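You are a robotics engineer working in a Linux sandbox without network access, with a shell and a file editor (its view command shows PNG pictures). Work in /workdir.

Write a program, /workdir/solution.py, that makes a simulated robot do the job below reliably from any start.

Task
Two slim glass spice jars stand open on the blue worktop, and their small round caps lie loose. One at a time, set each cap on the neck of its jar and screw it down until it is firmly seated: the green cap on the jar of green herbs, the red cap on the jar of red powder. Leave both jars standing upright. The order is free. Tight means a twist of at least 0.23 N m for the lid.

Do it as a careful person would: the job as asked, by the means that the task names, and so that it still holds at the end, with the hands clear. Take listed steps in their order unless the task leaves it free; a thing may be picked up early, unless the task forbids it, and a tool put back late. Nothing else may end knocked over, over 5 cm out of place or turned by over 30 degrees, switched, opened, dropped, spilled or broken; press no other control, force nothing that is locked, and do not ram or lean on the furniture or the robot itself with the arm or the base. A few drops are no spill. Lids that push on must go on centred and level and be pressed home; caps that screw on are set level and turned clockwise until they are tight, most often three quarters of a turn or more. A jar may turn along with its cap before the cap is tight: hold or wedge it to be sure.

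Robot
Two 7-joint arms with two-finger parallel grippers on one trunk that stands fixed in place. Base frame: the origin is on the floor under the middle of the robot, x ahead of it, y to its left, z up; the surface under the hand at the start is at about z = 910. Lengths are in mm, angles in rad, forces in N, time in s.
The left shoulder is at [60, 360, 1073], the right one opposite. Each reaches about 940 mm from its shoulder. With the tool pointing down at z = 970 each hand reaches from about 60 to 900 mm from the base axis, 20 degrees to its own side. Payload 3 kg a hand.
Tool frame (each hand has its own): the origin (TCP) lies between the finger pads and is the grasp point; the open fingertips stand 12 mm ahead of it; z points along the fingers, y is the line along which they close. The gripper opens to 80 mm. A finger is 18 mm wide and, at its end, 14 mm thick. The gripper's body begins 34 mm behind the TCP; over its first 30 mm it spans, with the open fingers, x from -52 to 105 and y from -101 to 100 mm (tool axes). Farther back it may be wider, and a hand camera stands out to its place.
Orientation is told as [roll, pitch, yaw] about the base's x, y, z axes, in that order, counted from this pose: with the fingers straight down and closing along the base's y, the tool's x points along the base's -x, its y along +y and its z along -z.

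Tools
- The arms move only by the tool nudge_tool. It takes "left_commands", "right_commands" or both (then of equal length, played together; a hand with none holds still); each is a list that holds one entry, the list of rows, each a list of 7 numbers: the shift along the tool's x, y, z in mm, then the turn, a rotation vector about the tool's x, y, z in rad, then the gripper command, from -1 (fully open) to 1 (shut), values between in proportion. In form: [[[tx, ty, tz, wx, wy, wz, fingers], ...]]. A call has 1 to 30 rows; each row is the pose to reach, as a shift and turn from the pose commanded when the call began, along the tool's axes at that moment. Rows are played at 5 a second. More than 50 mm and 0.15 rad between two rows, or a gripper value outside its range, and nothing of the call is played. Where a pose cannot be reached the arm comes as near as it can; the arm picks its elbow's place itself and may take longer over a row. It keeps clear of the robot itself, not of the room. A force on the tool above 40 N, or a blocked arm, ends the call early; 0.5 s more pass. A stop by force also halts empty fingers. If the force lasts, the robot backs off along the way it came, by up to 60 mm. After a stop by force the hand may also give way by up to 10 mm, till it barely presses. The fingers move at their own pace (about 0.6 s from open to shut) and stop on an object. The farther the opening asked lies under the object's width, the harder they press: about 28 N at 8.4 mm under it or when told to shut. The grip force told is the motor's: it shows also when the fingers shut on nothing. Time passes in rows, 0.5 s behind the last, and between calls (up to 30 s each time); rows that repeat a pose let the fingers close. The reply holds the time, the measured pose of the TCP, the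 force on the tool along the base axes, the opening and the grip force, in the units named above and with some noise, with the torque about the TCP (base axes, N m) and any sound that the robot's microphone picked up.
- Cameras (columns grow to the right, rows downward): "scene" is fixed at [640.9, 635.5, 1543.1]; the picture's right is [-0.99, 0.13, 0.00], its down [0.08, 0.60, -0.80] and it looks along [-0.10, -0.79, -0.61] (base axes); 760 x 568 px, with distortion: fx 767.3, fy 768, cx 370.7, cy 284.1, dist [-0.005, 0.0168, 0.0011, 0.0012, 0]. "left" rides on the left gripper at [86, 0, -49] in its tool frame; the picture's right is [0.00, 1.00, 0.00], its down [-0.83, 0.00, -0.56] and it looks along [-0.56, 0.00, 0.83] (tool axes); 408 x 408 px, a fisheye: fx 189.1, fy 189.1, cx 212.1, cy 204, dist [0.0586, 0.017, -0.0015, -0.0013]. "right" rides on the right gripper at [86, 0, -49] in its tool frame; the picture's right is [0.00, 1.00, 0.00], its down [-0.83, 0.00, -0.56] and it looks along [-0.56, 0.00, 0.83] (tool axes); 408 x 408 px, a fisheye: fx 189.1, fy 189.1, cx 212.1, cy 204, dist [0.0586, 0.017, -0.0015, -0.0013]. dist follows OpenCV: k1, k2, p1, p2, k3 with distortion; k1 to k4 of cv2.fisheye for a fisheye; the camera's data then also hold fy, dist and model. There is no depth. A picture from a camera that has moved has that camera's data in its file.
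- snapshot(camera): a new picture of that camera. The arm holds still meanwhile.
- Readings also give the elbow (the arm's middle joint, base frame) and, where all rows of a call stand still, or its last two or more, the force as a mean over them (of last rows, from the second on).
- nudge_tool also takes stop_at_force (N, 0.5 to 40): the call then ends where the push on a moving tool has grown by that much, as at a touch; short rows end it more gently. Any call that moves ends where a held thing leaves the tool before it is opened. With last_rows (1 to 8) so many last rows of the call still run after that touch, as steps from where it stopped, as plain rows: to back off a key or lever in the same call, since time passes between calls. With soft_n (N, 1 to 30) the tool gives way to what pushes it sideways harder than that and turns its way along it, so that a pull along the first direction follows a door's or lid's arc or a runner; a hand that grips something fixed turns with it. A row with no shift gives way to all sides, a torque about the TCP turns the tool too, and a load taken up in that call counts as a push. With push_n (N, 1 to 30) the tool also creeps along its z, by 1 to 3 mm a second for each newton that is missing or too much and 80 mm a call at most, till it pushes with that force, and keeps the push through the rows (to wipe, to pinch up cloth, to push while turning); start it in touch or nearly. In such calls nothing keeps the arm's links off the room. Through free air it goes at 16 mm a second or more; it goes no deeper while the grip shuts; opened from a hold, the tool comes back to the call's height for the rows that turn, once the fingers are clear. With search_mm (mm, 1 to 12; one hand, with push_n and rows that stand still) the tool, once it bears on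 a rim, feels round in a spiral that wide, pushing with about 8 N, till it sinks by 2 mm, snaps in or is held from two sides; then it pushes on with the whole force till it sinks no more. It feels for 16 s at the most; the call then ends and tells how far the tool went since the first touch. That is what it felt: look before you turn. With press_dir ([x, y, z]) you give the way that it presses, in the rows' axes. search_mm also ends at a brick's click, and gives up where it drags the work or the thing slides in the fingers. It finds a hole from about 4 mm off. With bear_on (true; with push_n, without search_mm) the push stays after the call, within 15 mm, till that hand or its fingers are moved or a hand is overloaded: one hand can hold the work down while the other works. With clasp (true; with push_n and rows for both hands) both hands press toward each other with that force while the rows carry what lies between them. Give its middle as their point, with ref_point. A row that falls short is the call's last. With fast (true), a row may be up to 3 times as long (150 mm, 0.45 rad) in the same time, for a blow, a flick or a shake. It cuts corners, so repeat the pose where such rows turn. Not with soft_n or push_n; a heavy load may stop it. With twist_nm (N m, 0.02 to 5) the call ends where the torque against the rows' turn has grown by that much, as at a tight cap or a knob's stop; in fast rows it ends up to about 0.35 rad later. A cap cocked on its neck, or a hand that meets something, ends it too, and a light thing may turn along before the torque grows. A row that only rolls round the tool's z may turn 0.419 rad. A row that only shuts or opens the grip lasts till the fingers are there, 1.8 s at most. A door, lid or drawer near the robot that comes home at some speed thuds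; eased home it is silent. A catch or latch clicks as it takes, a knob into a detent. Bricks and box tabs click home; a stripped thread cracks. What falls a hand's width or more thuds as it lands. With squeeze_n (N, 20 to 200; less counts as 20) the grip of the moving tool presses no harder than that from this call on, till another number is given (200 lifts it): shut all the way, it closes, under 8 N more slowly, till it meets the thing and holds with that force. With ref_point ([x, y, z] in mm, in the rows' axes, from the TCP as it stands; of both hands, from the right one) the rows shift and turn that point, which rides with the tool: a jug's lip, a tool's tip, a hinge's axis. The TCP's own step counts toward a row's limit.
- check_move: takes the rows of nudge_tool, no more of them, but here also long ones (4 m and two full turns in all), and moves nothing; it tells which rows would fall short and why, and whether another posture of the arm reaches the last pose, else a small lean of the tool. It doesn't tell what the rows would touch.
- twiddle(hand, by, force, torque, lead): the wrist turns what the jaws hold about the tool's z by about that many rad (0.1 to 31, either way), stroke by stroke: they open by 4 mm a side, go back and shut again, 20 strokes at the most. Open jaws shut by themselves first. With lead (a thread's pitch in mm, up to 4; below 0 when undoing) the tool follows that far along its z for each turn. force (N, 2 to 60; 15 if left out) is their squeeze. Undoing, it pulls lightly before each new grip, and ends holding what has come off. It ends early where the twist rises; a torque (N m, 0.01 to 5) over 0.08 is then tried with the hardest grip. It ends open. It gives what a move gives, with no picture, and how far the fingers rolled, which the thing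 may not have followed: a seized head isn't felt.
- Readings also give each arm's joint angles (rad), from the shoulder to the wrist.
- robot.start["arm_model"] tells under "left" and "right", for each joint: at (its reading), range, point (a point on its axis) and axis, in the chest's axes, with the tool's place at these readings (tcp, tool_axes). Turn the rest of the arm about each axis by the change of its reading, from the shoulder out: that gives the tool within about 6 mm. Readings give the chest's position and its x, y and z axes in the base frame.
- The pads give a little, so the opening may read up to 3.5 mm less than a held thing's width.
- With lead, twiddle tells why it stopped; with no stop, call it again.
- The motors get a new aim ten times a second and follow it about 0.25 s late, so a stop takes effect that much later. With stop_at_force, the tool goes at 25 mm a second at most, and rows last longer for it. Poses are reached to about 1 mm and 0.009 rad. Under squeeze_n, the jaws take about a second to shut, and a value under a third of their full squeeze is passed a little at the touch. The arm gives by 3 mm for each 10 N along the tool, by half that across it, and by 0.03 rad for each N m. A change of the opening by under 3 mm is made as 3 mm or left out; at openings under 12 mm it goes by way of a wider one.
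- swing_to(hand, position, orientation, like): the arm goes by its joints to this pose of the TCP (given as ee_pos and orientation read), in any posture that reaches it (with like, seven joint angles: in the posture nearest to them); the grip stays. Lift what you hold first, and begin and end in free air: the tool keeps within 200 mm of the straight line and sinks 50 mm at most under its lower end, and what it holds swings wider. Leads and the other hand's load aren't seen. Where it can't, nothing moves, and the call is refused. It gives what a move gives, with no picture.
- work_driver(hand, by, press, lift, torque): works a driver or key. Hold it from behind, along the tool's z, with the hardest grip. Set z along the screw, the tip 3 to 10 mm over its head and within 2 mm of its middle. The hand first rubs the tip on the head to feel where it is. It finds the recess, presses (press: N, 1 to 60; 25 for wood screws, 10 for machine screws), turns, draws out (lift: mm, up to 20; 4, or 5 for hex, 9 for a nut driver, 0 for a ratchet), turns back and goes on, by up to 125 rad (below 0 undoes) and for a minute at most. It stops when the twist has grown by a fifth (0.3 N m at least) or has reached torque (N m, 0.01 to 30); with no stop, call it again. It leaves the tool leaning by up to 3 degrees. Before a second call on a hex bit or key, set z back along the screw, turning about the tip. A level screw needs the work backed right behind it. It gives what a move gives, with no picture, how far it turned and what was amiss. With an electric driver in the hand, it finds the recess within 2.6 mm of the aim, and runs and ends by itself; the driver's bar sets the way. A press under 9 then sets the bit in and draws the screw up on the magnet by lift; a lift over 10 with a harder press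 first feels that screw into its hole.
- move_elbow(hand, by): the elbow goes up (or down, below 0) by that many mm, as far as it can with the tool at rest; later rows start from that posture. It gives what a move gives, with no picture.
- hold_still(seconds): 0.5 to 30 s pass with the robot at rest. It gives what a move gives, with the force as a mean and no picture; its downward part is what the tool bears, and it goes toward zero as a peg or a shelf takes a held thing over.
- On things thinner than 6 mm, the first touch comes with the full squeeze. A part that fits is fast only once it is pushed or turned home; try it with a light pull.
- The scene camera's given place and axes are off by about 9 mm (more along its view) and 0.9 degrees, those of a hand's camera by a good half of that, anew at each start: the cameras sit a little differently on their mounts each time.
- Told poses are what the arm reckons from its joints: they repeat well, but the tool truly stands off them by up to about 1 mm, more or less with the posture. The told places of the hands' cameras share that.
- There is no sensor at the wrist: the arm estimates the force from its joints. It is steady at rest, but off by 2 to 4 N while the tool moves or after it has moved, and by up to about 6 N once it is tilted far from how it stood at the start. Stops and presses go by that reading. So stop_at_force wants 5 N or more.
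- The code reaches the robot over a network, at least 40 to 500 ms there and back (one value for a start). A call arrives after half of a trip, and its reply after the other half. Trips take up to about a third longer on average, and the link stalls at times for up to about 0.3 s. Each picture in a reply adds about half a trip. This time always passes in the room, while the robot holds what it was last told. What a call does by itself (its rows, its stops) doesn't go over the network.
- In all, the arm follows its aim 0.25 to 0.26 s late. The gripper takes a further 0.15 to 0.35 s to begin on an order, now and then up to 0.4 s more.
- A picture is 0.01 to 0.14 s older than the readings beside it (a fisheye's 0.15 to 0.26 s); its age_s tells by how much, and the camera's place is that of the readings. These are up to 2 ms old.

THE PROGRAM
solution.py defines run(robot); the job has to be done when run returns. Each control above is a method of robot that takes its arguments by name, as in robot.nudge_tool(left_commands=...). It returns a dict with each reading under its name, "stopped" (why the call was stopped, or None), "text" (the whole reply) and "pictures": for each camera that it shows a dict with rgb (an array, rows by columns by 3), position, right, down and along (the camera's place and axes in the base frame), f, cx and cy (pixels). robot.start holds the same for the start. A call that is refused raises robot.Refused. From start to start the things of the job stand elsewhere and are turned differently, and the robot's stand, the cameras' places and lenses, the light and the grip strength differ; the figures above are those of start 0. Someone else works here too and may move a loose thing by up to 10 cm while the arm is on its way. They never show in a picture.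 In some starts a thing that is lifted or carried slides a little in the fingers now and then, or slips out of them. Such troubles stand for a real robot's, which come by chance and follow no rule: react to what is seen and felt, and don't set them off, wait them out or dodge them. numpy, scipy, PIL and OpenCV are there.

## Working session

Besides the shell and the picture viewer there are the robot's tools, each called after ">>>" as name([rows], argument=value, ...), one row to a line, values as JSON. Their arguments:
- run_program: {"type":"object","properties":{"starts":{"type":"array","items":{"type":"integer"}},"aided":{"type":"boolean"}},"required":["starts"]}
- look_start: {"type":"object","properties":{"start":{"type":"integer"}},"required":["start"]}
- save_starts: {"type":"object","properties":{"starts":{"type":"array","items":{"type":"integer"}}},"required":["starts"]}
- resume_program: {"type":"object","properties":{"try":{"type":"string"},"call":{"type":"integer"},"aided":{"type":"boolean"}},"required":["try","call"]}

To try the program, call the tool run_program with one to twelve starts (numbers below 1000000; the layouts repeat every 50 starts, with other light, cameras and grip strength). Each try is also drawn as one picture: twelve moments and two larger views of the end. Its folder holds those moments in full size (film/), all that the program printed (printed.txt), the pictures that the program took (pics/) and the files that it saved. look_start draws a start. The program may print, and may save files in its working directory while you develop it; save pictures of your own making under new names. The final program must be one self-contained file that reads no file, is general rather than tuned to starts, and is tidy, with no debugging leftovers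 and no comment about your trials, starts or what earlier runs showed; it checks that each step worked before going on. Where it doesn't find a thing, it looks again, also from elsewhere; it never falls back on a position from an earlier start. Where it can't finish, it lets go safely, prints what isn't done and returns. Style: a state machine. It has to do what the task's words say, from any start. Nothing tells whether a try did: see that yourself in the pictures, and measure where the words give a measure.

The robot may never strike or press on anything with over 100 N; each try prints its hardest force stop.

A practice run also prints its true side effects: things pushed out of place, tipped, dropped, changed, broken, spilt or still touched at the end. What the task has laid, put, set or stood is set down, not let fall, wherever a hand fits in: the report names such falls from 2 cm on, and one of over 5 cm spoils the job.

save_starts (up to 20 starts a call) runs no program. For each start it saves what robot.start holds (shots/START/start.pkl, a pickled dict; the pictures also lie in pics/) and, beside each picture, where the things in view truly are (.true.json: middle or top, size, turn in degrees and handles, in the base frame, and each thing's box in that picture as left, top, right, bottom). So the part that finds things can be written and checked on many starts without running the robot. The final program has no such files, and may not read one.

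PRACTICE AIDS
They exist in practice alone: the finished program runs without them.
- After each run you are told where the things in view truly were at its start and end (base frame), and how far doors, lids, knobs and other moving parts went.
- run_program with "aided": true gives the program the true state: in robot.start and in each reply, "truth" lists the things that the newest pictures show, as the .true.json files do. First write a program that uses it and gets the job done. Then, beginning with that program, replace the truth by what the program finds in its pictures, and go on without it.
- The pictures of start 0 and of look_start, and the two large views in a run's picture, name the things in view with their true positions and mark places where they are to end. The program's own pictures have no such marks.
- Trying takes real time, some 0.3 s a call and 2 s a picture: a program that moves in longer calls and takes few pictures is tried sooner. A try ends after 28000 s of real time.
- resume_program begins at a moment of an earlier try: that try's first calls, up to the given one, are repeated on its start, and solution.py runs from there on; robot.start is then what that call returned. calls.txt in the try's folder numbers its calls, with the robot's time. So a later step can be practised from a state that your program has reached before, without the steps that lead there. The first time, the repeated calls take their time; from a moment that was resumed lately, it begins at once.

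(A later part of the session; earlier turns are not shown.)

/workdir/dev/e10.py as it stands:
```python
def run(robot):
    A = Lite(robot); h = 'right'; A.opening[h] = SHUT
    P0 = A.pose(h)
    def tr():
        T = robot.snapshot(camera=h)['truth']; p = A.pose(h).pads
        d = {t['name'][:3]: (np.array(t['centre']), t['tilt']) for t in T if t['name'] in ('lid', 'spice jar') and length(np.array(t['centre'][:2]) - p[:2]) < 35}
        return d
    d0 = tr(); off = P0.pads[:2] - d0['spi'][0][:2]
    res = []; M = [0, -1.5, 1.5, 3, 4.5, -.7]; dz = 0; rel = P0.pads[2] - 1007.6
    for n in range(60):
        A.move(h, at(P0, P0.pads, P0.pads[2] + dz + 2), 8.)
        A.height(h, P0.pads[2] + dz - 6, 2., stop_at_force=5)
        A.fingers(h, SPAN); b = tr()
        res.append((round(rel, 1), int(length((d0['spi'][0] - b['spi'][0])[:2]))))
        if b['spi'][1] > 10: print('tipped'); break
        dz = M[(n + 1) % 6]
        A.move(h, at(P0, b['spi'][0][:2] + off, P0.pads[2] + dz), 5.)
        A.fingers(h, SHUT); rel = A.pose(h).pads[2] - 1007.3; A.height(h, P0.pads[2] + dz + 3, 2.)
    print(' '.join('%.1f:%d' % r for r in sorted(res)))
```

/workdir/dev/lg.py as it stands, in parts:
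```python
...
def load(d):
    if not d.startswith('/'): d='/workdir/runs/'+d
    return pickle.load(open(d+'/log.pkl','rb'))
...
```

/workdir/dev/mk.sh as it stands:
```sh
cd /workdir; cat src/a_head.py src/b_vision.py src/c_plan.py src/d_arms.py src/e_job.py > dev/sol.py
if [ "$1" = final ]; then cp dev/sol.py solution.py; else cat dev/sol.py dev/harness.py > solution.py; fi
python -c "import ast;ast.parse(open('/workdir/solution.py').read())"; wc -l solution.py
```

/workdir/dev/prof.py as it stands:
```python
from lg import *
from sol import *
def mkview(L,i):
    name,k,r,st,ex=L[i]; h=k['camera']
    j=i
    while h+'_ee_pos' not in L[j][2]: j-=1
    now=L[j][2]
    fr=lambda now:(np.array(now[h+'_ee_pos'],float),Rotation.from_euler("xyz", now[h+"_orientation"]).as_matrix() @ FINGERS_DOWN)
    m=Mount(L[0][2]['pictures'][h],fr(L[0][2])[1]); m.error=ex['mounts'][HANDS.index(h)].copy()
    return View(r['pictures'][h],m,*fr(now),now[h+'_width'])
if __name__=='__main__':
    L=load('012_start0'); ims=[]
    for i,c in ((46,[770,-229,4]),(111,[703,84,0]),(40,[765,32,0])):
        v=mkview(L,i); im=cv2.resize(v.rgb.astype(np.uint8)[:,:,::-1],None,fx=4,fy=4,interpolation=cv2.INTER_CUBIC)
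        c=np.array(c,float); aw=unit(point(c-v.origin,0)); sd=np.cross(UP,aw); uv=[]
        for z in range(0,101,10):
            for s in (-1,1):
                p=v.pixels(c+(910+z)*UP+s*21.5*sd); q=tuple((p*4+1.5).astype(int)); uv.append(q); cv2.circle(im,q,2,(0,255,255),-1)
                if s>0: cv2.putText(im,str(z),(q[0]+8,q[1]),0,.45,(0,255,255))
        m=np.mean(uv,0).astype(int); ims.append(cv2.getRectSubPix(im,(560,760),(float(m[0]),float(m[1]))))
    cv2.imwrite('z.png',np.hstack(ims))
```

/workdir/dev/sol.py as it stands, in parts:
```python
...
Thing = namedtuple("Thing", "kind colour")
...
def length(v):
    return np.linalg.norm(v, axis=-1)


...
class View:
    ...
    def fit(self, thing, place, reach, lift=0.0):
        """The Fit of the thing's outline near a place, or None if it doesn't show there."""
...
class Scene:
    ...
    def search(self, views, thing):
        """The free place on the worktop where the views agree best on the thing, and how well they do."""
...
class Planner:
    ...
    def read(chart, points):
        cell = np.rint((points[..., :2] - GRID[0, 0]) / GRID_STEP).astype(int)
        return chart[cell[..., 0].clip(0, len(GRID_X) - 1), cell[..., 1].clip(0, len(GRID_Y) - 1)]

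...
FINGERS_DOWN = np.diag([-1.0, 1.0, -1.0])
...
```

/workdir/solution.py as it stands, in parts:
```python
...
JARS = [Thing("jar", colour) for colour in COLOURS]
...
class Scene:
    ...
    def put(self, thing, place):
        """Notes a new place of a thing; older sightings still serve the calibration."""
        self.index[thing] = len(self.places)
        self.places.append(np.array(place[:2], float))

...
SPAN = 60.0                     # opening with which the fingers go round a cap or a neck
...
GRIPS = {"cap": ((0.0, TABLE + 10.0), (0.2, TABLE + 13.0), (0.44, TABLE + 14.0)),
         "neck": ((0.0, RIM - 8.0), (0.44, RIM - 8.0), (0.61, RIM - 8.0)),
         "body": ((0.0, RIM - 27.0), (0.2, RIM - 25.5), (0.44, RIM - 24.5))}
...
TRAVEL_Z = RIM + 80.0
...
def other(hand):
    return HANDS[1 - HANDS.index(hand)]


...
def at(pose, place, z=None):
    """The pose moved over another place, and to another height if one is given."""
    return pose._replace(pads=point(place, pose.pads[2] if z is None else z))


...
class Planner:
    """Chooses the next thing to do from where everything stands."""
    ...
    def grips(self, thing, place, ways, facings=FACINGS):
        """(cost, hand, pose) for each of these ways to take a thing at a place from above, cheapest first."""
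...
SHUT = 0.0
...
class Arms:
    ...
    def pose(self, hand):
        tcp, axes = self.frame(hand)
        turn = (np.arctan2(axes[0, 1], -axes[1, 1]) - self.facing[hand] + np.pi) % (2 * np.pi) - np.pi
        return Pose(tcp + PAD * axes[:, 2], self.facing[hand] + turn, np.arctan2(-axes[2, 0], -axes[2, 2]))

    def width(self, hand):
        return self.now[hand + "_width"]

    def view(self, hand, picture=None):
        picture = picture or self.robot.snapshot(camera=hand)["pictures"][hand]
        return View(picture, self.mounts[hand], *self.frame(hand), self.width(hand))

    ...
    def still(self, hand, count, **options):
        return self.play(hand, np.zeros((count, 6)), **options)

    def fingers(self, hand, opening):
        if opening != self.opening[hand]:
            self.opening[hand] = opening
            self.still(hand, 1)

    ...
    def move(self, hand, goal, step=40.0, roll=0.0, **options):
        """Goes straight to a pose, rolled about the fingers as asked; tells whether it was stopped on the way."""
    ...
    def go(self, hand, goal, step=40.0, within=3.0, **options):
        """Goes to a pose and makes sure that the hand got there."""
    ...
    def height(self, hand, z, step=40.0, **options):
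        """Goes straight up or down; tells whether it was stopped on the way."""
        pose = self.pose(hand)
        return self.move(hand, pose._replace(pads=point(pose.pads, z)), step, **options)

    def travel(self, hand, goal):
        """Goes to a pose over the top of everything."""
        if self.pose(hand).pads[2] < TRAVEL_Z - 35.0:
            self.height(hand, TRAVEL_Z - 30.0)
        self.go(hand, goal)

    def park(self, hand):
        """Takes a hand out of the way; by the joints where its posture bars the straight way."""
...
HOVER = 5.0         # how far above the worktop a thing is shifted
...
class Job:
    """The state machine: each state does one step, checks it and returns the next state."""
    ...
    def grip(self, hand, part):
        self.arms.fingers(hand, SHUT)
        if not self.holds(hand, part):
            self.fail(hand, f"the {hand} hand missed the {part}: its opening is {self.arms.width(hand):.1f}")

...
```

```bash
cd /workdir/dev && cat > u15.py <<'EOF'
# jar displacement between the last view before set_on and the holder's view
from prof import *
import glob,os,re
rows=[]
for d in sorted(glob.glob('/workdir/runs/0[234]*_start*')):
    if not os.path.exists(d+'/log.pkl') or int(os.path.basename(d)[:3])<25: continue
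    if 'FAULT' in open(d+'/printed.txt').read(): continue
    L=load(d)
    for i,e in enumerate(L):
        if e[3][:2]==['set_on','fingers']:
            c=re.search(r"colour='(\w+)'",e[4]['step'])[1]; h='left' if 'left_commands' in e[1] else 'right'
            js=[j for j in range(i,min(i+14,len(L))) if L[j][0]=='snapshot' and L[j][3][0]=='hold_jar']
            if not js: continue
            p=e[4]['places'][('jar',c)]; f=mkview(L,js[0]).fit(Thing('jar',c),p,12.)
            r=e[2]; tcp=np.array(r[h+'_ee_pos']); ax=Rotation.from_euler('xyz',r[h+'_orientation']).as_matrix()@FINGERS_DOWN
            tr=[t['centre'] for t in L[js[-1]][2].get('truth') or [] if t['name']=='spice jar' and length(np.array(t['centre'][:2])-p)<25]
            k=max(j for j in range(i) if L[j][0]=='snapshot')
            t0=[t['centre'] for t in L[k][2].get('truth') or [] if t['name']=='spice jar' and length(np.array(t['centre'][:2])-p)<25]
            dv=(f.place-p)@ax[:2,:2] if f else np.array([np.nan]*2)
            dt=(np.array(tr[0][:2])-t0[0][:2])@ax[:2,:2] if tr and t0 else np.array([np.nan]*2)
            pre=L[i-1][2]
            print(os.path.basename(d),i,h[0],c[0],'seen',dv,'true',dt,'z %.1f'%tcp[2],'F before',pre[h+'_ft_force'],'after',r[h+'_ft_force'],'T',pre[h+'_torque'],'taps',sum(x[3][:1]==['set_on'] and 'stop_at_force' in x[1] for x in L[k:i]),flush=True)
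EOF
timeout 570 python u15.py > /tmp/u15.out 2>&1; wc -l /tmp/u15.out; cut -c1-170 /tmp/u15.out
```

```text
98 /tmp/u15.out
025_start1 35 r r seen [-1.9 -4. ] true [ 0. -1.] z 1013.6 F before [-0.9, -1.1, 0.5] after [-0.2, -1.1, -0.4] T [0.18, -0.12, -0.02] taps 1
025_start1 99 l g seen [-2.7  0.7] true [ 0.  -1.4] z 1013.4 F before [0.4, 1.1, 2.8] after [0.0, 0.8, 2.8] T [-0.11, 0.16, -0.01] taps 1
025_start2 75 l g seen [-1.1  0.9] true [-0.9 -0.5] z 1013.1 F before [0.3, -1.0, 1.4] after [0.4, -0.9, 1.2] T [0.11, 0.07, 0.1] taps 1
025_start2 181 r r seen [-0.5 -1.1] true [1.2 0.7] z 1013.7 F before [-1.0, 1.9, 2.5] after [-0.9, 1.9, 2.2] T [-0.41, -0.1, 0.18] taps 2
025_start3 58 l g seen [-2.2  3.4] true [ 1. -0.] z 1013.3 F before [0.2, 0.6, -0.9] after [0.0, 0.6, -1.1] T [-0.09, 0.17, 0.05] taps 6
025_start3 124 r r seen [ 3.4 -1.7] true [0. 0.] z 1013.1 F before [1.9, -0.8, 1.1] after [1.9, -0.6, 0.4] T [-0.06, 0.15, 0.0] taps 2
025_start4 60 l r seen [-3.  -2.7] true [ 0.1 -5.8] z 1013.1 F before [0.0, 0.8, 0.8] after [0.1, 0.8, 0.6] T [0.04, 0.03, -0.11] taps 1
025_start4 220 l g seen [-3.4  4.2] true [-0.9  0.5] z 1013.3 F before [0.7, -0.1, -0.1] after [1.5, 0.4, -0.6] T [0.11, 0.09, 0.0] taps 9
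025_start6 118 l r seen [-1.9  1.1] true [ 0.4 -1.4] z 1013.8 F before [2.8, 1.3, 0.0] after [2.9, 0.9, -0.6] T [-0.31, 0.24, 0.01] taps 1
025_start6 215 l g seen [-4.5  2.2] true [0.3 1. ] z 1013.1 F before [1.7, 0.5, -2.8] after [1.6, 0.5, -2.8] T [-0.03, 0.16, -0.03] taps 9
025_start7 103 l g seen [-0.9 -0.6] true [0. 0.] z 1013.3 F before [1.9, 0.3, -1.3] after [1.9, 0.2, -1.5] T [0.08, 0.23, 0.21] taps 2
025_start7 166 l r seen [-0.7  2.1] true [ 0.7 -0.7] z 1013.8 F before [-0.1, 0.4, -0.5] after [0.2, -0.1, -0.6] T [0.02, 0.01, 0.33] taps 1
027_start1 37 l g seen [ 0.7 -2. ] true [ 0.7 -0.7] z 1013.5 F before [-0.6, 1.3, 0.3] after [-0.6, 0.9, 0.2] T [-0.19, -0.01, 0.02] taps 1
027_start1 101 r r seen [-0.8 -2.2] true [ 1. -0.] z 1013.7 F before [-1.1, -0.3, 0.0] after [-0.2, -0.5, -1.0] T [0.11, -0.1, -0.06] taps 1
027_start11 46 r r seen [-0.5  0.1] true [ 0.3 -1. ] z 1013.1 F before [0.9, -0.3, 0.1] after [0.0, -0.1, 0.8] T [0.0, 0.24, -0.05] taps 4
027_start11 155 l g seen [-0.1  0.7] true [ 0.7 -0.7] z 1014.1 F before [-0.1, 0.6, 0.1] after [-0.2, 0.6, 0.1] T [-0.14, -0.2, 0.1] taps 6
027_start12 72 r r seen [-2.6  2.9] true [1. 1.] z 1012.8 F before [0.0, -0.6, 0.5] after [-0.2, -0.3, 0.7] T [-0.09, -0.18, 0.12] taps 2
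027_start12 209 r g seen [-3.   0.8] true [-1.4  0. ] z 1013.0 F before [1.1, -0.9, 1.2] after [1.0, -0.8, 0.9] T [-0.01, 0.18, 0.05] taps 4
027_start16 58 r r seen [1.8 1.5] true [ 0.4 -1.4] z 1014.2 F before [0.4, 1.0, -0.5] after [0.4, 1.1, -0.4] T [0.0, 0.12, 0.33] taps 1
027_start16 181 l g seen [-0.1 -0.8] true [0.9 0.5] z 1013.5 F before [-0.7, 0.2, 0.1] after [-1.0, 0.6, -0.2] T [-0.1, -0.09, -0.09] taps 16
027_start8 42 l g seen [-0.2  2.7] true [0. 0.] z 1013.3 F before [-1.8, -0.8, 2.0] after [-1.4, -0.4, 1.2] T [0.13, -0.2, -0.02] taps 2
027_start8 137 r r seen [-2.   1.7] true [-0.9  0.5] z 1013.6 F before [0.5, -0.2, 0.5] after [0.1, 0.1, -0.3] T [0.03, 0.12, 0.2] taps 2
027_start9 67 l g seen [ 1.8 -0.8] true [1.4 0.4] z 1013.7 F before [-0.1, -1.9, 2.1] after [0.0, -2.1, 2.0] T [0.17, 0.08, -0.13] taps 1
027_start9 137 l r seen [-3.4 -1.2] true [0. 0.] z 1013.6 F before [1.1, -1.4, 0.5] after [0.8, -1.6, 0.4] T [0.16, 0.02, 0.06] taps 2
030_start10 59 r r seen [ 0.2 -0.4] true [-0.9 -0.5] z 1014.3 F before [-0.5, -0.7, -0.6] after [0.0, -0.4, 0.5] T [0.02, 0.04, 0.0] taps 1
030_start10 145 r g seen [ -1.5 -12.3] true [ -0.3 -12.5] z 1014.4 F before [-0.2, 0.3, 0.0] after [-0.1, -0.1, 1.3] T [-0.18, 0.02, 0.01] taps 1
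030_start13 210 r r seen [-1.1  0.9] true [-0.7 -0.7] z 1014.2 F before [-0.7, 1.1, -1.7] after [-0.3, 1.5, -0.9] T [-0.02, -0.16, 0.12] taps 1
030_start13 343 r g seen [ 2.5 -1.4] true [ 1.2 -0.7] z 1014.5 F before [-0.1, 2.1, -3.6] after [-0.4, 2.0, -2.3] T [-0.14, -0.24, 0.12] taps 4
030_start14 58 r g seen [-0.7  0.2] true [1. 0.] z 1014.3 F before [-0.6, 0.1, -0.6] after [-0.9, -0.8, 0.4] T [-0.35, 0.03, 0.14] taps 1
030_start14 164 r r seen [-0.  -0.4] true [0.7 1.2] z 1014.8 F before [-0.3, -0.1, -0.9] after [0.0, 0.5, 0.4] T [-0.03, -0.06, 0.23] taps 3
030_start15 79 r r seen [ 0.7 -7.5] true [ 1. -8.] z 1014.1 F before [-0.3, 0.0, 0.8] after [-0.2, 0.3, 1.6] T [-0.01, -0.31, 0.32] taps 1
030_start15 147 r g seen [-1.3  2.1] true [ 0.3 -1. ] z 1014.4 F before [-1.0, 0.3, 0.3] after [-0.8, 0.6, 1.2] T [0.09, -0.27, 0.05] taps 1
030_start17 60 l r seen [-4.1  1.3] true [-1.   0.3] z 1014.9 F before [-1.0, -0.5, -0.7] after [-0.4, -0.5, 0.5] T [0.07, -0.1, 0.06] taps 1
030_start17 145 l g seen [ 3.  -1.3] true [ 1.7 -1. ] z 1014.2 F before [-0.5, 2.0, 0.0] after [-0.6, 2.1, 1.1] T [-0.22, 0.1, 0.1] taps 1
030_start18 54 r g seen [nan nan] true [ 1.2 -0.7] z 1013.6 F before [-0.3, -0.2, -0.8] after [-0.5, -0.4, 0.5] T [0.03, -0.04, -0.05] taps 1
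030_start18 148 r r seen [nan nan] true [-1. -0.] z 1014.6 F before [-0.3, 1.3, -0.8] after [0.5, 1.0, 1.1] T [-0.06, 0.05, -0.1] taps 1
030_start19 49 l g seen [-2.2  3.2] true [-1.4  0.4] z 1014.2 F before [0.0, 3.1, -0.7] after [-1.0, 2.0, -0.6] T [-0.37, -0.08, -0.02] taps 4
030_start19 136 r r seen [ -0.6 -15.3] true [  0.9 -12. ] z 1014.9 F before [1.0, -2.0, -0.7] after [0.5, -1.7, 0.2] T [0.19, 0.06, 0.03] taps 1
030_start2 54 r g seen [0.7 3.5] true [1. 0.] z 1014.9 F before [1.1, 0.2, 1.2] after [-0.1, 0.0, 2.6] T [-0.14, -0.02, 0.07] taps 1
030_start2 171 r r seen [-2.   4.9] true [-0.7 -1.2] z 1014.3 F before [-2.3, -1.1, -1.1] after [-2.4, -0.9, 1.6] T [-0.13, -0.26, 0.05] taps 1
030_start20 49 l g seen [ 2.8 -0.9] true [0. 0.] z 1014.0 F before [0.6, 0.3, -2.2] after [0.8, 0.7, -0.8] T [0.08, 0.27, -0.06] taps 4
030_start20 115 l r seen [0.7 5.2] true [1.7 1. ] z 1014.1 F before [1.5, 1.1, -2.3] after [1.3, 1.6, -1.2] T [0.06, 0.24, 0.03] taps 1
030_start21 61 r g seen [-1.3  1.3] true [0.5 1.9] z 1014.3 F before [-2.0, 0.7, -2.9] after [-1.7, 0.8, -2.1] T [-0.12, -0.1, 0.0] taps 1
030_start21 131 l r seen [0.1 0.7] true [-0.  1.] z 1014.1 F before [0.0, -1.1, -1.6] after [-0.3, -1.3, -0.5] T [0.16, -0.06, -0.01] taps 1
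030_start22 38 l g seen [ 2.4 -0.9] true [ 0.5 -0.9] z 1014.6 F before [1.8, 0.8, -1.1] after [0.5, 0.9, 0.4] T [-0.11, 0.17, -0.02] taps 1
030_start22 130 r r seen [  2.8 -14.2] true [  0.7 -12. ] z 1015.0 F before [0.3, 0.1, -1.2] after [0.4, 0.0, 0.8] T [0.06, -0.25, 0.06] taps 1
030_start66 63 r r seen [0.7 2.5] true [0. 0.] z 1012.9 F before [-1.0, -0.2, -0.3] after [-1.2, 0.2, 0.7] T [0.12, -0.07, 0.05] taps 2
030_start66 202 l g seen [5.3 2.9] true [-0.  1.] z 1014.6 F before [0.0, -0.2, -1.8] after [-0.6, 0.0, -0.5] T [0.02, -0.11, -0.02] taps 8
035_start13 75 r r seen [-0.9  1.4] true [-0.7  0.7] z 1011.5 F before [-0.4, -1.4, -1.0] after [-0.5, -1.5, -1.2] T [0.19, -0.03, 0.09] taps 1
035_start13 160 r g seen [ 0.8 -1.2] true [-1.   0.3] z 1011.8 F before [1.1, -0.4, -1.5] after [1.0, -0.3, -1.3] T [0.15, 0.03, 0.37] taps 3
035_start23 37 l g seen [ 4.2 -2. ] true [1.7 1. ] z 1011.7 F before [-0.4, -0.3, 1.0] after [-0.2, -0.7, 0.4] T [0.05, -0.02, 0.12] taps 1
035_start23 145 r r seen [-1.7  0.1] true [0. 0.] z 1011.6 F before [0.5, 1.5, 1.4] after [0.7, 1.6, 1.2] T [-0.22, 0.07, -0.07] taps 5
035_start24 45 l g seen [ 0.9 -2.5] true [0. 0.] z 1012.0 F before [-0.4, 0.4, 0.2] after [-0.2, 0.3, 0.1] T [0.04, 0.11, 0.04] taps 3
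035_start24 139 l r seen [ 5.1 -3. ] true [0. 0.] z 1011.8 F before [0.4, 0.0, -0.6] after [0.5, 0.0, -0.9] T [0.04, 0.14, 0.03] taps 8
035_start25 71 r g seen [6.8 1.8] true [ 5.3 -0.6] z 1014.4 F before [-0.7, 0.0, 0.0] after [-1.2, 0.0, -0.1] T [-0.17, -0.14, -0.06] taps 2
035_start25 135 l r seen [0.4 1.1] true [0. 0.] z 1012.2 F before [-0.3, 0.6, 1.0] after [-0.4, 0.1, 0.7] T [0.06, -0.04, 0.09] taps 1
035_start26 64 l g seen [-0.1 -1.5] true [0. 0.] z 1013.4 F before [-1.0, 0.9, 0.3] after [-1.1, 1.0, 0.4] T [0.04, -0.16, -0.07] taps 3
035_start26 132 r r seen [0.  3.1] true [ 0.7 -0.7] z 1012.1 F before [-1.0, 0.3, 1.0] after [-1.0, 0.5, 1.1] T [-0.01, 0.05, -0.04] taps 1
035_start27 37 l g seen [ 0.3 -1.9] true [0.7 1.2] z 1012.6 F before [-3.2, 1.5, 2.0] after [-3.2, 1.7, 1.5] T [-0.19, -0.4, 0.09] taps 1
035_start27 160 r r seen [-2.4  3.5] true [-0.9  0.5] z 1011.4 F before [0.4, -0.5, -0.6] after [0.3, -0.6, -1.1] T [0.07, -0.12, 0.08] taps 1
035_start28 62 r r seen [0.8 3.1] true [0.9 0.5] z 1011.6 F before [-0.6, -2.5, 0.4] after [-0.4, -2.5, 0.0] T [0.18, 0.05, 0.12] taps 1
035_start28 172 l g seen [-0.1 -0.3] true [-0.7  0.7] z 1013.8 F before [0.2, -0.1, 1.1] after [0.4, 0.0, 0.4] T [-0.1, 0.08, 0.04] taps 8
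035_start29 187 r g seen [-1.7  1.9] true [-1.2  0.7] z 1011.7 F before [0.4, -0.6, 1.4] after [0.3, -0.4, 1.0] T [0.33, 0.11, -0.03] taps 1
035_start29 273 r r seen [-0.4  1.9] true [-1.2 -0.7] z 1011.7 F before [1.6, -0.7, -0.5] after [1.6, -0.5, -0.8] T [0.3, 0.26, 0.02] taps 1
035_start30 61 l g seen [ 2.1 -0.9] true [-1.4  0.4] z 1011.9 F before [-1.1, 0.8, -0.3] after [-1.1, 1.0, -0.4] T [-0.02, -0.19, 0.0] taps 7
035_start30 149 r r seen [ 0.2 -0.5] true [ 1.  -0.3] z 1012.3 F before [-0.9, -0.2, 1.4] after [-1.1, -0.1, 1.2] T [0.0, -0.04, 0.09] taps 1
035_start31 94 r r seen [1.2 0.6] true [0. 0.] z 1012.0 F before [1.0, 0.2, 0.2] after [1.2, 0.2, 0.2] T [0.0, -0.01, 0.37] taps 1
035_start31 182 l g seen [ 0.7 -1.8] true [ 0.5 -0.9] z 1011.7 F before [-0.9, -1.8, -0.8] after [-0.4, -1.7, 0.1] T [0.27, -0.19, 0.16] taps 1
035_start32 55 r g seen [-0.3  2.4] true [0. 0.] z 1012.0 F before [-0.7, 0.4, 1.4] after [-0.7, 0.4, 1.3] T [-0.09, -0.01, 0.0] taps 1
035_start32 145 r r seen [-0.3  0.8] true [0. 0.] z 1012.1 F before [-2.0, -1.5, -0.3] after [-2.0, -1.5, -0.5] T [0.2, -0.18, 0.04] taps 1
035_start34 54 r r seen [-2.1  1.6] true [-0.7  0.7] z 1012.3 F before [0.5, -0.1, 1.0] after [0.6, -0.2, 0.8] T [0.08, 0.12, -0.08] taps 1
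035_start34 170 l g seen [-2.5 -4.1] true [-0.8 -5.3] z 1013.4 F before [-0.2, 0.1, 2.4] after [0.0, 0.8, 1.1] T [0.04, 0.07, -0.02] taps 8
041_start20 68 l g seen [ 2.7 -2.1] true [0. 0.] z 1011.3 F before [1.5, 0.3, 0.8] after [1.6, 0.5, 0.6] T [0.09, 0.31, 0.08] taps 1
041_start20 142 l r seen [-0.7  2.9] true [0. 0.] z 1011.6 F before [1.3, 2.0, 0.0] after [1.2, 2.2, -0.2] T [-0.04, 0.16, 0.04] taps 4
043_start100 79 l r seen [-3.6  1.8] true [nan nan] z 1011.8 F before [0.4, 1.7, 0.1] after [0.6, 1.8, 0.0] T [-0.18, 0.16, -0.05] taps 5
043_start100 165 l g seen [-0.4 -2.2] true [nan nan] z 1011.4 F before [0.8, 0.5, 2.6] after [0.5, 0.2, 2.5] T [0.02, 0.22, -0.01] taps 1
043_start103 37 l g seen [ 4.8 -1.2] true [nan nan] z 1011.5 F before [0.3, 0.6, -0.8] after [0.2, 0.2, -1.1] T [-0.08, -0.04, 0.05] taps 1
043_start103 103 r r seen [ 4.6 -4.8] true [nan nan] z 1012.0 F before [1.2, 0.3, 1.0] after [1.4, 0.4, 0.9] T [-0.01, 0.26, 0.1] taps 1
043_start104 66 r r seen [ 1.6 -0.2] true [nan nan] z 1011.6 F before [-1.2, 1.6, 1.8] after [-1.0, 1.6, 1.2] T [-0.16, -0.09, 0.03] taps 2
043_start104 156 l g seen [-5.2  3.2] true [nan nan] z 1012.0 F before [0.5, -1.6, 1.9] after [0.6, -1.7, 1.6] T [0.26, 0.1, 0.28] taps 3
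043_start105 75 l g seen [-0.7 -1.3] true [nan nan] z 1011.9 F before [-0.2, 1.3, 0.4] after [0.1, 1.0, 0.0] T [-0.04, 0.04, 0.16] taps 4
043_start105 170 l r seen [ 2.  -2.2] true [nan nan] z 1011.6 F before [-0.4, 1.1, 1.9] after [-0.2, 1.0, 1.6] T [0.06, 0.2, -0.01] taps 4
043_start106 72 l g seen [ 1.5 -0.6] true [nan nan] z 1012.3 F before [-1.0, -0.4, -0.3] after [-0.8, -0.4, -0.5] T [0.21, -0.21, -0.03] taps 1
043_start106 144 r r seen [-1.9 -0.9] true [nan nan] z 1011.4 F before [0.2, 1.1, -1.2] after [0.8, 0.8, -1.1] T [-0.2, 0.06, -0.01] taps 3
043_start107 92 l g seen [ 1.2 -2.3] true [nan nan] z 1013.1 F before [-0.3, -0.4, 1.6] after [-0.3, -0.4, 1.5] T [0.1, -0.13, 0.1] taps 1
043_start107 158 l r seen [-0.7 10.9] true [nan nan] z 1013.8 F before [-0.7, 0.0, 0.1] after [-1.8, 0.0, -0.6] T [-0.07, -0.04, 0.1] taps 1
043_start133 35 r r seen [-2.2  5.2] true [nan nan] z 1012.8 F before [-1.9, -0.5, 1.8] after [-1.9, -0.6, 1.8] T [0.05, -0.28, -0.25] taps 1
043_start133 100 r g seen [-3.4  5.3] true [nan nan] z 1013.1 F before [0.3, 1.8, 1.1] after [0.3, 1.7, 0.9] T [-0.16, -0.09, -0.1] taps 1
043_start135 51 r r seen [0.5 3.5] true [nan nan] z 1011.9 F before [1.8, -0.2, 1.1] after [2.1, -0.2, 1.0] T [-0.03, 0.29, 0.06] taps 5
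043_start135 133 r g seen [-1.5  2.3] true [nan nan] z 1012.3 F before [1.8, 1.1, 0.2] after [1.8, 1.3, 0.3] T [-0.23, 0.21, 0.04] taps 1
043_start136 50 l g seen [-0.6 -0.5] true [nan nan] z 1011.6 F before [-0.4, -0.2, 1.0] after [-0.6, -0.2, 0.7] T [0.11, -0.22, 0.19] taps 4
043_start136 114 r r seen [3.3 1. ] true [nan nan] z 1012.3 F before [0.0, -0.6, -1.7] after [0.2, -0.4, -1.6] T [0.11, 0.09, 0.01] taps 1
043_start137 71 r r seen [2.1 0.8] true [nan nan] z 1012.5 F before [0.5, -1.4, 1.8] after [0.6, -1.3, 1.2] T [0.06, 0.19, 0.09] taps 1
043_start137 161 l g seen [-2.8 -1.3] true [nan nan] z 1012.1 F before [1.5, 0.6, 2.0] after [2.2, 0.4, 1.8] T [0.04, 0.14, 0.12] taps 2
043_start138 68 l g seen [ 1.  -3.4] true [nan nan] z 1011.5 F before [0.8, -0.5, -0.3] after [0.7, -0.6, -0.4] T [0.1, 0.03, 0.13] taps 4
043_start138 161 r r seen [-2.5 -3.7] true [nan nan] z 1013.9 F before [-0.2, 1.0, 1.7] after [-0.1, 1.1, 1.7] T [-0.03, -0.01, -0.01] taps 4
043_start139 55 r g seen [-1.4  2.8] true [nan nan] z 1011.8 F before [1.7, 0.9, 0.2] after [1.9, 1.0, 0.1] T [-0.14, 0.14, 0.23] taps 1
043_start139 124 l r seen [ 2.7 -3.2] true [nan nan] z 1012.9 F before [0.4, -0.7, 0.9] after [0.2, -0.7, 1.0] T [0.08, 0.09, -0.05] taps 2
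```

```bash
cd /workdir/dev && for a in "030_start10 140 149" "030_start19 131 139" "035_start34 166 173" "035_start25 66 74" "025_start4 56 63" "035_start32 51 57"; do echo == $a; python lg.py $a | grep -v STEP | cut -c1-200; done
```

```text
== 030_start10 140 149
140 fetch_cap/confirm/look PIC r lid[682,-76,1038]
141 set_on/go r t256 [ 681.5  -80.4 1034. ] F [-1. -0.  1.] w 38.0  lid[682,-79,1028]/1 
142 set_on/go r t257 [ 682.4  -80.  1033.4] F [-2.  1.  1.] w 38.0  lid[683,-79,1027] 
143 set_on/height r t260 [ 682.5  -79.7 1013.8] F [-0.  0.  2.] w 38.0 row 12 (right hand): touch as spi[683,-79,960] lid[683,-79,1008] 
144 set_on/height r t261 [ 682.5  -79.8 1014.1] F [-0.  0.  0.] w 38.0   
145 set_on/fingers r t262 [ 682.5  -79.9 1014.4] F [-0. -0.  1.] w 60.0  spi[693,-85,960]/1 lid[692,-84,1008]/1 
146 hold_jar/park/travel/height r t263 [ 682.2  -80.6 1063.8] F [-0.  0. -2.] w 60.0  spi[693,-85,960] lid[693,-85,1007] 
147 hold_jar/park/travel/go r t267 [ 330.1 -429.5 1203.9] F [ 0.  1. -2.] w 60.0   
148 hold_jar/swing l t270 [ 681.4  -19.9 1170.1] F [-3.  4.  1.] w 80.0   
== 030_start19 131 139
131 fetch_cap/confirm/look PIC r 
132 set_on/go r t246 [ 620.1 -289.3 1033.6] F [ 1. -1.  0.] w 38.4  lid[620,-290,1027] 
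133 set_on/go r t247 [ 620.2 -290.2 1033.6] F [ 1. -1.  0.] w 38.4  lid[620,-291,1027] 
134 set_on/height r t250 [ 620.3 -290.5 1014.3] F [ 1. -2.  1.] w 38.4 row 12 (right hand): touch as spi[620,-290,960] lid[620,-291,1008] 
135 set_on/height r t251 [ 620.3 -290.5 1014.7] F [ 1. -2. -1.] w 38.4   
136 set_on/fingers r t252 [ 620.5 -290.4 1014.9] F [ 0. -2.  0.] w 60.4  spi[620,-302,960]/1 lid[620,-301,1008]/1 
137 hold_jar/park/travel/height r t253 [ 620.  -290.6 1063.8] F [ 1. -2.  2.] w 60.4  spi[620,-303,960] lid[620,-303,1007] 
138 hold_jar/park/travel/go r t255 [ 330.1 -430.8 1203.2] F [-1. -2.  1.] w 60.4   
== 035_start34 166 173
166 set_on/height l t302 [ 423.2 -209.2 1027.2] F [0. 1. 1.] w 37.7  lid[424,-208,1021] 
167 set_on/go l t303 [ 425.4 -211.  1028. ] F [-1.  0.  0.] w 37.7  lid[426,-210,1022] 
168 set_on/go l t304 [ 425.2 -211.2 1028.2] F [-0.  0. -0.] w 37.7  lid[426,-210,1023] 
169 set_on/height l t306 [ 424.6 -211.6 1013.3] F [-0.  0.  2.] w 37.7 row 9 (left hand): touch as w spi[426,-210,960] lid[426,-210,1008] 
170 set_on/fingers l t307 [ 424.7 -211.6 1013.4] F [0. 1. 1.] w 59.7  spi[421,-207,960] lid[421,-207,1007] 
171 hold_jar/park/travel/height l t308 [ 425.  -211.  1063.6] F [ 0.  1. -1.] w 59.7   
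172 hold_jar/park/travel/go l t311 [ 379.   109.3 1132.9] F [-1.  2.  0.] w 59.7   
== 035_start25 66 74
66 set_on/height r t139 [ 692.8 -139.4 1026.1] F [-1. -0.  0.] w 38.0 row 6 (right hand): touch as  lid[693,-139,1019]/1 
67 set_on/height r t140 [ 692.6 -139.4 1028.3] F [-2. -0. -1.] w 38.0  lid[693,-139,1022]/1 
68 set_on/go r t141 [ 691.4 -139.7 1029.4] F [-1. -0. -1.] w 38.0  lid[692,-139,1023]/1 
69 set_on/go r t142 [ 691.3 -139.7 1029.4] F [-1. -0. -1.] w 38.0   
70 set_on/height r t146 [ 690.9 -139.3 1014.5] F [-1.  0.  0.] w 38.0 row 11 (right hand): touch as spi[692,-139,960]/1 lid[691,-139,1008]/1 
71 set_on/fingers r t147 [ 690.9 -139.2 1014.4] F [-1.  0. -0.] w 60.0  spi[687,-141,960] lid[687,-140,1008] 
72 hold_jar/park/travel/height r t148 [ 691.3 -139.5 1063.5] F [-0. -0. -1.] w 60.0  lid[687,-141,1007] 
73 hold_jar/park/travel/go r t152 [ 329.6 -429.6 1202.4] F [-1.  0. -1.] w 60.0   
== 025_start4 56 63
56 fetch_cap/confirm/look PIC l 
57 set_on/go l t95 [ 679.6   10.8 1032.4] F [ 0.  0. -0.] w 38.1  lid[680,11,1027] 
58 set_on/go l t96 [ 679.1    9.6 1032.4] F [-0.  0.  0.] w 38.1  lid[679,10,1027] 
59 set_on/height l t99 [ 679.4    9.6 1013.2] F [0. 1. 1.] w 38.1 row 13 (left hand): touch as  spi[680,10,960] lid[680,10,1008] 
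60 set_on/fingers l t100 [ 679.5    9.6 1013.1] F [0. 1. 1.] w 59.9  spi[675,12,960] lid[675,12,1007] 
61 hold_jar/park/travel/height l t101 [ 679.     9.9 1063.8] F [-0.  1. -1.] w 59.9   
62 hold_jar/park/travel/go l t104 [ 503.9  219.2 1132.6] F [0. 1. 0.] w 59.9   
== 035_start32 51 57
51 fetch_cap/go r t90 [ 680.4  -79.3 1043.4] F [-3. -1. -1.] w 38.3  lid[682,-79,1039] 
52 fetch_cap/confirm/look PIC r lid[682,-80,1039]
53 set_on/go r t91 [ 680.4  -79.5 1031.8] F [-2. -0. -0.] w 38.3  lid[681,-80,1027]/1 
54 set_on/height r t95 [ 680.   -79.9 1012. ] F [-1.  0.  1.] w 38.3 row 13 (right hand): touch as lid[681,-80,1007] 
55 set_on/fingers r t96 [ 680.   -79.9 1012. ] F [-1.  0.  1.] w 60.4   
56 hold_jar/park/travel/height r t97 [ 679.9  -80.  1063.5] F [ 0.  0. -1.] w 60.4   
```

```bash
cd /workdir/dev && cat > u16.py <<'EOF'
# thing displacement at each opening of the fingers (aided runs)
from lg import *
import glob,os,re
for d in sorted(glob.glob('/workdir/runs/0[234]*_start*')):
    if not os.path.exists(d+'/log.pkl') or int(os.path.basename(d)[:3])<30: continue
    L=load(d)
    if not L[0][2].get('truth'): continue
    for i,e in enumerate(L):
        if e[3][:3]==['shift','set_down','fingers']:
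            h='left' if 'left_commands' in e[1] else 'right'; tcp=np.array(e[2][h+'_ee_pos'])
            g=lambda r:[(t['centre'],t['tilt']) for t in r.get('truth') or [] if t['name']=='spice jar' and np.hypot(*(np.array(t['centre'][:2])-tcp[:2]))<25]
            a,b=g(L[i-1][2]),g(L[i+1][2])
            k=max(j for j in range(i) if L[j][3][:3]==['shift','take','grip'])
            if a and b: print(os.path.basename(d),i,'moved %.1f'%np.hypot(*(np.array(a[0][0])-b[0][0])[:2]),'z',a[0][0][2],'tilt',a[0][1],'dz %.1f'%(tcp[2]-L[k][2][h+'_ee_pos'][2]),'stopped' if L[i-1][2]['stopped'] else '-','Fz',L[i-1][2][h+'_ft_force'][2],flush=True)
EOF
timeout 570 python u16.py > /tmp/u16.out 2>&1; wc -l /tmp/u16.out; sort -k4 -n -r /tmp/u16.out | head -30; echo; awk '{print $10,$11}' /tmp/u16.out | sort -n | awk '{printf "%s%s ",$1,($2=="stopped"?"s":"")}'
```

```text
87 /tmp/u16.out
  File "/workdir/dev/u16.py", line 13, in <module>
035_start27 251 moved 12.4 z 960.0 tilt 1 dz 0.3 stopped Fz 0.2
035_start29 334 moved 9.5 z 960.0 tilt 0 dz 0.0 stopped Fz 0.6
035_start23 215 moved 8.5 z 960.0 tilt 0 dz -0.1 stopped Fz -0.7
039_start6 43 moved 8.1 z 962.0 tilt 9 dz 6.0 stopped Fz -0.8
030_start13 589 moved 8.1 z 960.0 tilt 1 dz -0.1 stopped Fz -0.8
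030_start10 253 moved 8.1 z 960.0 tilt 0 dz 0.9 stopped Fz 1.4
030_start22 223 moved 7.6 z 960.0 tilt 0 dz 0.7 stopped Fz 0.5
035_start32 235 moved 7.2 z 960.0 tilt 0 dz -0.1 stopped Fz -0.8
030_start21 199 moved 7.2 z 960.0 tilt 1 dz 0.0 stopped Fz 0.4
039_start0 372 moved 5.7 z 961.0 tilt 6 dz 5.8 stopped Fz 1.7
035_start31 261 moved 5.4 z 961.0 tilt 5 dz 7.2 stopped Fz 0.7
030_start13 498 moved 5.4 z 960.0 tilt 1 dz -0.1 stopped Fz -2.6
039_start0 28 moved 4.5 z 961.0 tilt 5 dz 6.0 stopped Fz 1.4
035_start27 105 moved 4.1 z 960.0 tilt 0 dz 0.0 stopped Fz 0.2
035_start27 217 moved 3.6 z 961.0 tilt 5 dz 5.6 stopped Fz -0.7
039_start0 65 moved 2.8 z 961.0 tilt 3 dz 5.6 stopped Fz 0.8
030_start18 125 moved 1.4 z 960.0 tilt 1 dz 0.1 stopped Fz 0.6
039_start0 250 moved 1.0 z 960.0 tilt 0 dz -0.2 stopped Fz -0.4
038_start20 400 moved 1.0 z 960.0 tilt 1 dz 0.0 stopped Fz -1.6
035_start31 72 moved 1.0 z 960.0 tilt 0 dz 0.0 stopped Fz -0.7
035_start30 127 moved 1.0 z 960.0 tilt 0 dz 0.7 stopped Fz 0.7
035_start29 31 moved 1.0 z 960.0 tilt 0 dz 0.0 stopped Fz 0.2
035_start28 39 moved 1.0 z 960.0 tilt 1 dz 0.3 stopped Fz -0.4
035_start28 240 moved 1.0 z 960.0 tilt 0 dz 0.0 stopped Fz -0.7
035_start26 34 moved 1.0 z 960.0 tilt 0 dz 0.1 - Fz 3.1
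035_start25 31 moved 1.0 z 960.0 tilt 2 dz 6.2 stopped Fz 0.0
035_start25 196 moved 1.0 z 960.0 tilt 0 dz 0.2 stopped Fz -0.5
035_start23 108 moved 1.0 z 960.0 tilt 0 dz 0.2 stopped Fz 1.7
030_start2 147 moved 1.0 z 960.0 tilt 0 dz 0.2 stopped Fz 2.1

-0.3s -0.3s -0.2 -0.2 -0.2s -0.2s -0.2s -0.2s -0.1 -0.1 -0.1s -0.1s -0.1s -0.1s -0.1s -0.1s -0.1s -0.1s -0.1s -0.1s -0.1s -0.1s -0.1s -0.1s     0.0 0.0 0.0s 0.0s 0.0s 0.0s 0.0s 0.0s 0.0s 0.0s 0.0s 0.0s 0.0s 0.0s 0.0s 0.0s 0.0s 0.0s 0.0s 0.0s 0.0s 0.0s 0.1 0.1s 0.1s 0.1s 0.1s 0.1s 0.1s 0.1s 0.1s 0.1s 0.1s 0.1s 0.2s 0.2s 0.2s 0.2s 0.2s 0.2s 0.2s 0.2s 0.2s 0.2s 0.3s 0.3s 0.3s 0.3s 0.7s 0.7s 0.9s 2.3s 5.6s 5.6s 5.8s 6.0s 6.0s 6.2s 7.2s 
```

```bash
cd /workdir/dev && cat > t_rel.py <<'EOF'

def experiment(self):
    rng = np.random.default_rng(1)
    planner = Planner(self.scene, [])
    A = self.arms
    for part, way in (("body", 0), ("neck", 0), ("body", 2)):
        gs = sorted([(g, j) for j in JARS for g in planner.grips(j, self.scene[j], GRIPS[part][way:way + 1])[:1]], key=lambda g: g[0][0])
        (_, hand, grip), jar = gs[0]
        home = self.scene[jar].copy()
        A.park(other(hand)); A.opening[hand] = SPAN
        A.travel(hand, at(grip, grip.pads, TRAVEL_Z)); A.view(hand)
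        def true():
            t = min((t for t in A.now['truth'] if t['name'] == 'spice jar'), key=lambda t: length(np.array(t['centre'][:2]) - home))
            return np.array(t['centre'], float), t['tilt']
        A.still(hand, 1)
        out = {0: [], 1: [], 2: []}
        for n in range(36):
            A.go(hand, at(grip, true()[0]), 8.0, within=1.0)
            A.fingers(hand, SHUT)
            start = A.pose(hand)
            A.height(hand, start.pads[2] + HOVER, 2.5)
            A.move(hand, at(start, home + rng.normal(0, 5, 2), start.pads[2] + HOVER), 8.0)
            A.height(hand, start.pads[2] - 3.0, 1.5, stop_at_force=5)
            v = n % 3
            if v: A.height(hand, A.pose(hand).pads[2] - (0, 1.2, 2.4)[v])
            a, ta = true(); fz = A.now[hand + '_ft_force'][2]
            A.fingers(hand, SPAN); A.still(hand, 2)
            b, tb = true()
            out[v].append('%.0f%s' % (length((a - b)[:2]), '(t%d)' % ta if ta > 2 else ''))
            if tb > 20: break
        print(part, way, hand)
        for v in out: print('  ', v, ' '.join(out[v]))
        self.scene.put(jar, true()[0]); A.height(hand, TRAVEL_Z)
        planner = Planner(self.scene, [])
    return self.leave
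Job.choose = experiment
EOF
sh mk.sh && cat t_rel.py >> ../solution.py
```

```text
1360 solution.py
```

>>> run_program(starts=[1,24,36], aided=true)

```text
start 1: the program ran to its end; ended at 1108 s after 909 calls; force stops 0; side effects: none; picture: runs/044_start1/film.png
truly, at the start (base frame, mm): spice jar middle [561.0, 24.0, 960.0], turned 161.0 degrees; spice jar middle [669.0, -95.0, 960.0], turned 107.0 degrees; lid middle [468.0, 20.0, 919.0], turned -90.0 degrees; lid middle [468.0, -180.0, 919.0], turned -90.0 degrees; cooker oven dial middle [448.0, 342.0, 857.0], turned to 0.0 degrees (shut 0.0, open 260.0); cooker-side drawer middle [606.0, 80.0, 771.0], slid to 0.0 (shut 0.0, open 380.0); cooker front right knob middle [448.0, 473.0, 857.0], turned to 180.0 degrees (shut 180.0, open 0.0)
truly, at the end (base frame, mm): spice jar middle [562.0, 24.0, 960.0], turned 165.0 degrees; spice jar middle [669.0, -95.0, 960.0], turned 107.0 degrees; cooker front right knob middle [448.0, 473.0, 857.0], turned to 180.0 degrees (shut 180.0, open 0.0); batter bowl middle [377.0, -711.0, 978.0], turned -66.0 degrees; cooker oven dial middle [448.0, 342.0, 857.0], turned to 0.0 degrees (shut 0.0, open 260.0); lid middle [468.0, -180.0, 919.0], turned -90.0 degrees
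truly, parts that move: cooker oven dial turns from 0 (shut) to 260 (open) degrees: 0 at the start, 0 to 0 on the way, 0 at the end; cooker-side drawer slides from 0 (shut) to 380 (open) mm: 0 at the start, 0 to 0 on the way, 0 at the end; cooker front right knob turns from 180 (shut) to 0 (open) degrees: 180 at the start, 180 to 180 on the way, 180 at the end; corner drawer slides from 0 (shut) to 380 (open) mm: 0 at the start, 0 to 0 on the way, 0 at the end; cooker back right knob turns from 180 (shut) to 0 (open) degrees: 180 at the start, 180 to 180 on the way, 180 at the end
body 0 left
   0 9 7 0 0 0 9 0 8 0 8 0 0
   1 1 1 0 0 2 0 1 4 0 4 0 1
   2 7 7 8 0 9 0 8 9 8 8 0 9
neck 0 left
   0 1 1 0 0 0 1 1 1 0 1 1 0
   1 0 0 1 1 0 0 0 0 0 1 0 0
   2 0 0 0 1 0 0 0 0 1 0 0 0
body 2 left
   0 0 0 0 0 0 0 0 0 1 0 0 0
   1 0 1 0 0 0 0 1 1 0 1 1 0
   2 0 1 1 1 0 0 0 0 1 0 1 0
Not done: the green cap isn't screwed on; the red cap isn't screwed on

start 24: the program ran to its end; ended at 1206 s after 897 calls; force stops 0; side effects: none; picture: runs/044_start24/film.png
truly, at the start (base frame, mm): spice jar middle [673.0, -15.0, 960.0], turned 91.0 degrees; spice jar middle [470.0, -257.0, 960.0], turned -24.0 degrees; lid middle [570.0, 80.0, 919.0], turned -90.0 degrees; cooker oven dial middle [498.0, 292.0, 857.0], turned to 0.0 degrees (shut 0.0, open 260.0); lid middle [570.0, -120.0, 919.0], turned -90.0 degrees; batter bowl middle [427.0, -760.0, 978.0], turned -66.0 degrees
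truly, at the end (base frame, mm): spice jar middle [673.0, -21.0, 960.0], turned 90.0 degrees; spice jar middle [470.0, -257.0, 960.0], turned -24.0 degrees; cooker front right knob middle [498.0, 423.0, 857.0], turned to 180.0 degrees (shut 180.0, open 0.0); cooker back right knob middle [498.0, 554.0, 857.0], turned to 180.0 degrees (shut 180.0, open 0.0); cooker oven dial middle [498.0, 292.0, 857.0], turned to 0.0 degrees (shut 0.0, open 260.0); batter bowl middle [427.0, -760.0, 978.0], turned -66.0 degrees
truly, parts that move: cooker oven dial turns from 0 (shut) to 260 (open) degrees: 0 at the start, 0 to 0 on the way, 0 at the end; cooker-side drawer slides from 0 (shut) to 380 (open) mm: 0 at the start, 0 to 0 on the way, 0 at the end; cooker front right knob turns from 180 (shut) to 0 (open) degrees: 180 at the start, 180 to 180 on the way, 180 at the end; cooker back right knob turns from 180 (shut) to 0 (open) degrees: 180 at the start, 180 to 180 on the way, 180 at the end; corner drawer slides from 0 (shut) to 380 (open) mm: 0 at the start, 0 to 0 on the way, 0 at the end
body 0 right
   0 1 1 1 0 0 0 7 1 1 0 0 0
   1 1 0 4 0 0 0 2 0 1 3 1 0
   2 7 0 2(t3) 0 1 0 0 0 0 7 0 0
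neck 0 right
   0 0 0 0 1 1 0 0 1 1 0 1 0
   1 0 1 1 1 0 4 0 0 1 0 1 0
   2 0 1 1 0 1 0 0 1 0 0 0 1
body 2 left
   0 0 1 1 0 0 1 0 1 0 0 1 0
   1 0 0 0 0 1 1 0 0 0 0 1 0
   2 1 0 0 1 1 1 0 1 1 0 0 0
Not done: the green cap isn't screwed on; the red cap isn't screwed on

start 36: the program ran to its end; ended at 1088 s after 908 calls; force stops 0; side effects: none; picture: runs/044_start36/film.png
truly, at the start (base frame, mm): spice jar middle [575.0, -106.0, 960.0], turned -142.0 degrees; spice jar middle [477.0, -256.0, 960.0], turned 8.0 degrees; lid middle [570.0, -14.0, 919.0], turned -90.0 degrees; lid middle [570.0, -214.0, 919.0], turned -90.0 degrees; batter bowl middle [427.0, -710.0, 978.0], turned -66.0 degrees
truly, at the end (base frame, mm): spice jar middle [579.0, -107.0, 960.0], turned -137.0 degrees; spice jar middle [477.0, -256.0, 960.0], turned 8.0 degrees; batter bowl middle [427.0, -710.0, 978.0], turned -66.0 degrees; cooker front right knob middle [498.0, 473.0, 857.0], turned to 180.0 degrees (shut 180.0, open 0.0); cooker oven dial middle [498.0, 342.0, 857.0], turned to 0.0 degrees (shut 0.0, open 260.0); cooker back right knob middle [498.0, 604.0, 857.0], turned to 180.0 degrees (shut 180.0, open 0.0); lid middle [570.0, -214.0, 919.0], turned -90.0 degrees
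truly, parts that move: cooker-side drawer slides from 0 (shut) to 380 (open) mm: 0 at the start, 0 to 0 on the way, 0 at the end; cooker oven dial turns from 0 (shut) to 260 (open) degrees: 0 at the start, 0 to 0 on the way, 0 at the end; cooker front right knob turns from 180 (shut) to 0 (open) degrees: 180 at the start, 180 to 180 on the way, 180 at the end; corner drawer slides from 0 (shut) to 380 (open) mm: 0 at the start, 0 to 0 on the way, 0 at the end; cooker back right knob turns from 180 (shut) to 0 (open) degrees: 180 at the start, 180 to 180 on the way, 180 at the end
body 0 left
   0 7 0 0 8 1 8 0 1 7 1 7 0
   1 0 2 0 1 0 7 1 0 1 2 2 2
   2 1 8 1 1 1 7 1 7 0 1 1 7
neck 0 left
   0 0 1 0 1 0 0 0 0 0 1 0 0
   1 1 1 1 1 0 0 1 0 0 1 1 0
   2 0 1 0 0 0 1 0 0 0 0 0 0
body 2 left
   0 0 0 1 0 0 0 0 1 0 0 0 0
   1 1 0 0 0 0 1 1 1 1 0 0 0
   2 0 0 0 1 0 0 0 1 0 0 0 0
Not done: the green cap isn't screwed on; the red cap isn't screwed on
```

```bash
cd /workdir/dev && python - <<'EOF'
s=open('t_rel.py').read()
s=s.replace('(("body", 0), ("neck", 0), ("body", 2))','(("body", 0),)').replace('range(36)','range(60)')
s=s.replace("            if v: A.height(hand, A.pose(hand).pads[2] - (0, 1.2, 2.4)[v])\n","")
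s=s.replace("            A.fingers(hand, SPAN); A.still(hand, 2)\n","            if v: A.fingers(hand, A.width(hand) + (0, 4.0, 7.0)[v])\n            m = true()[0]; w = A.width(hand)\n            A.fingers(hand, SPAN); A.still(hand, 2)\n")
s=s.replace("out[v].append('%.0f%s' % (length((a - b)[:2]),","out[v].append('%.0f/%.0f%s' % (length((a - m)[:2]), length((a - b)[:2]),")
open('t_rel.py','w').write(s)
EOF
sh mk.sh && cat t_rel.py >> ../solution.py
```

```text
1360 solution.py
```

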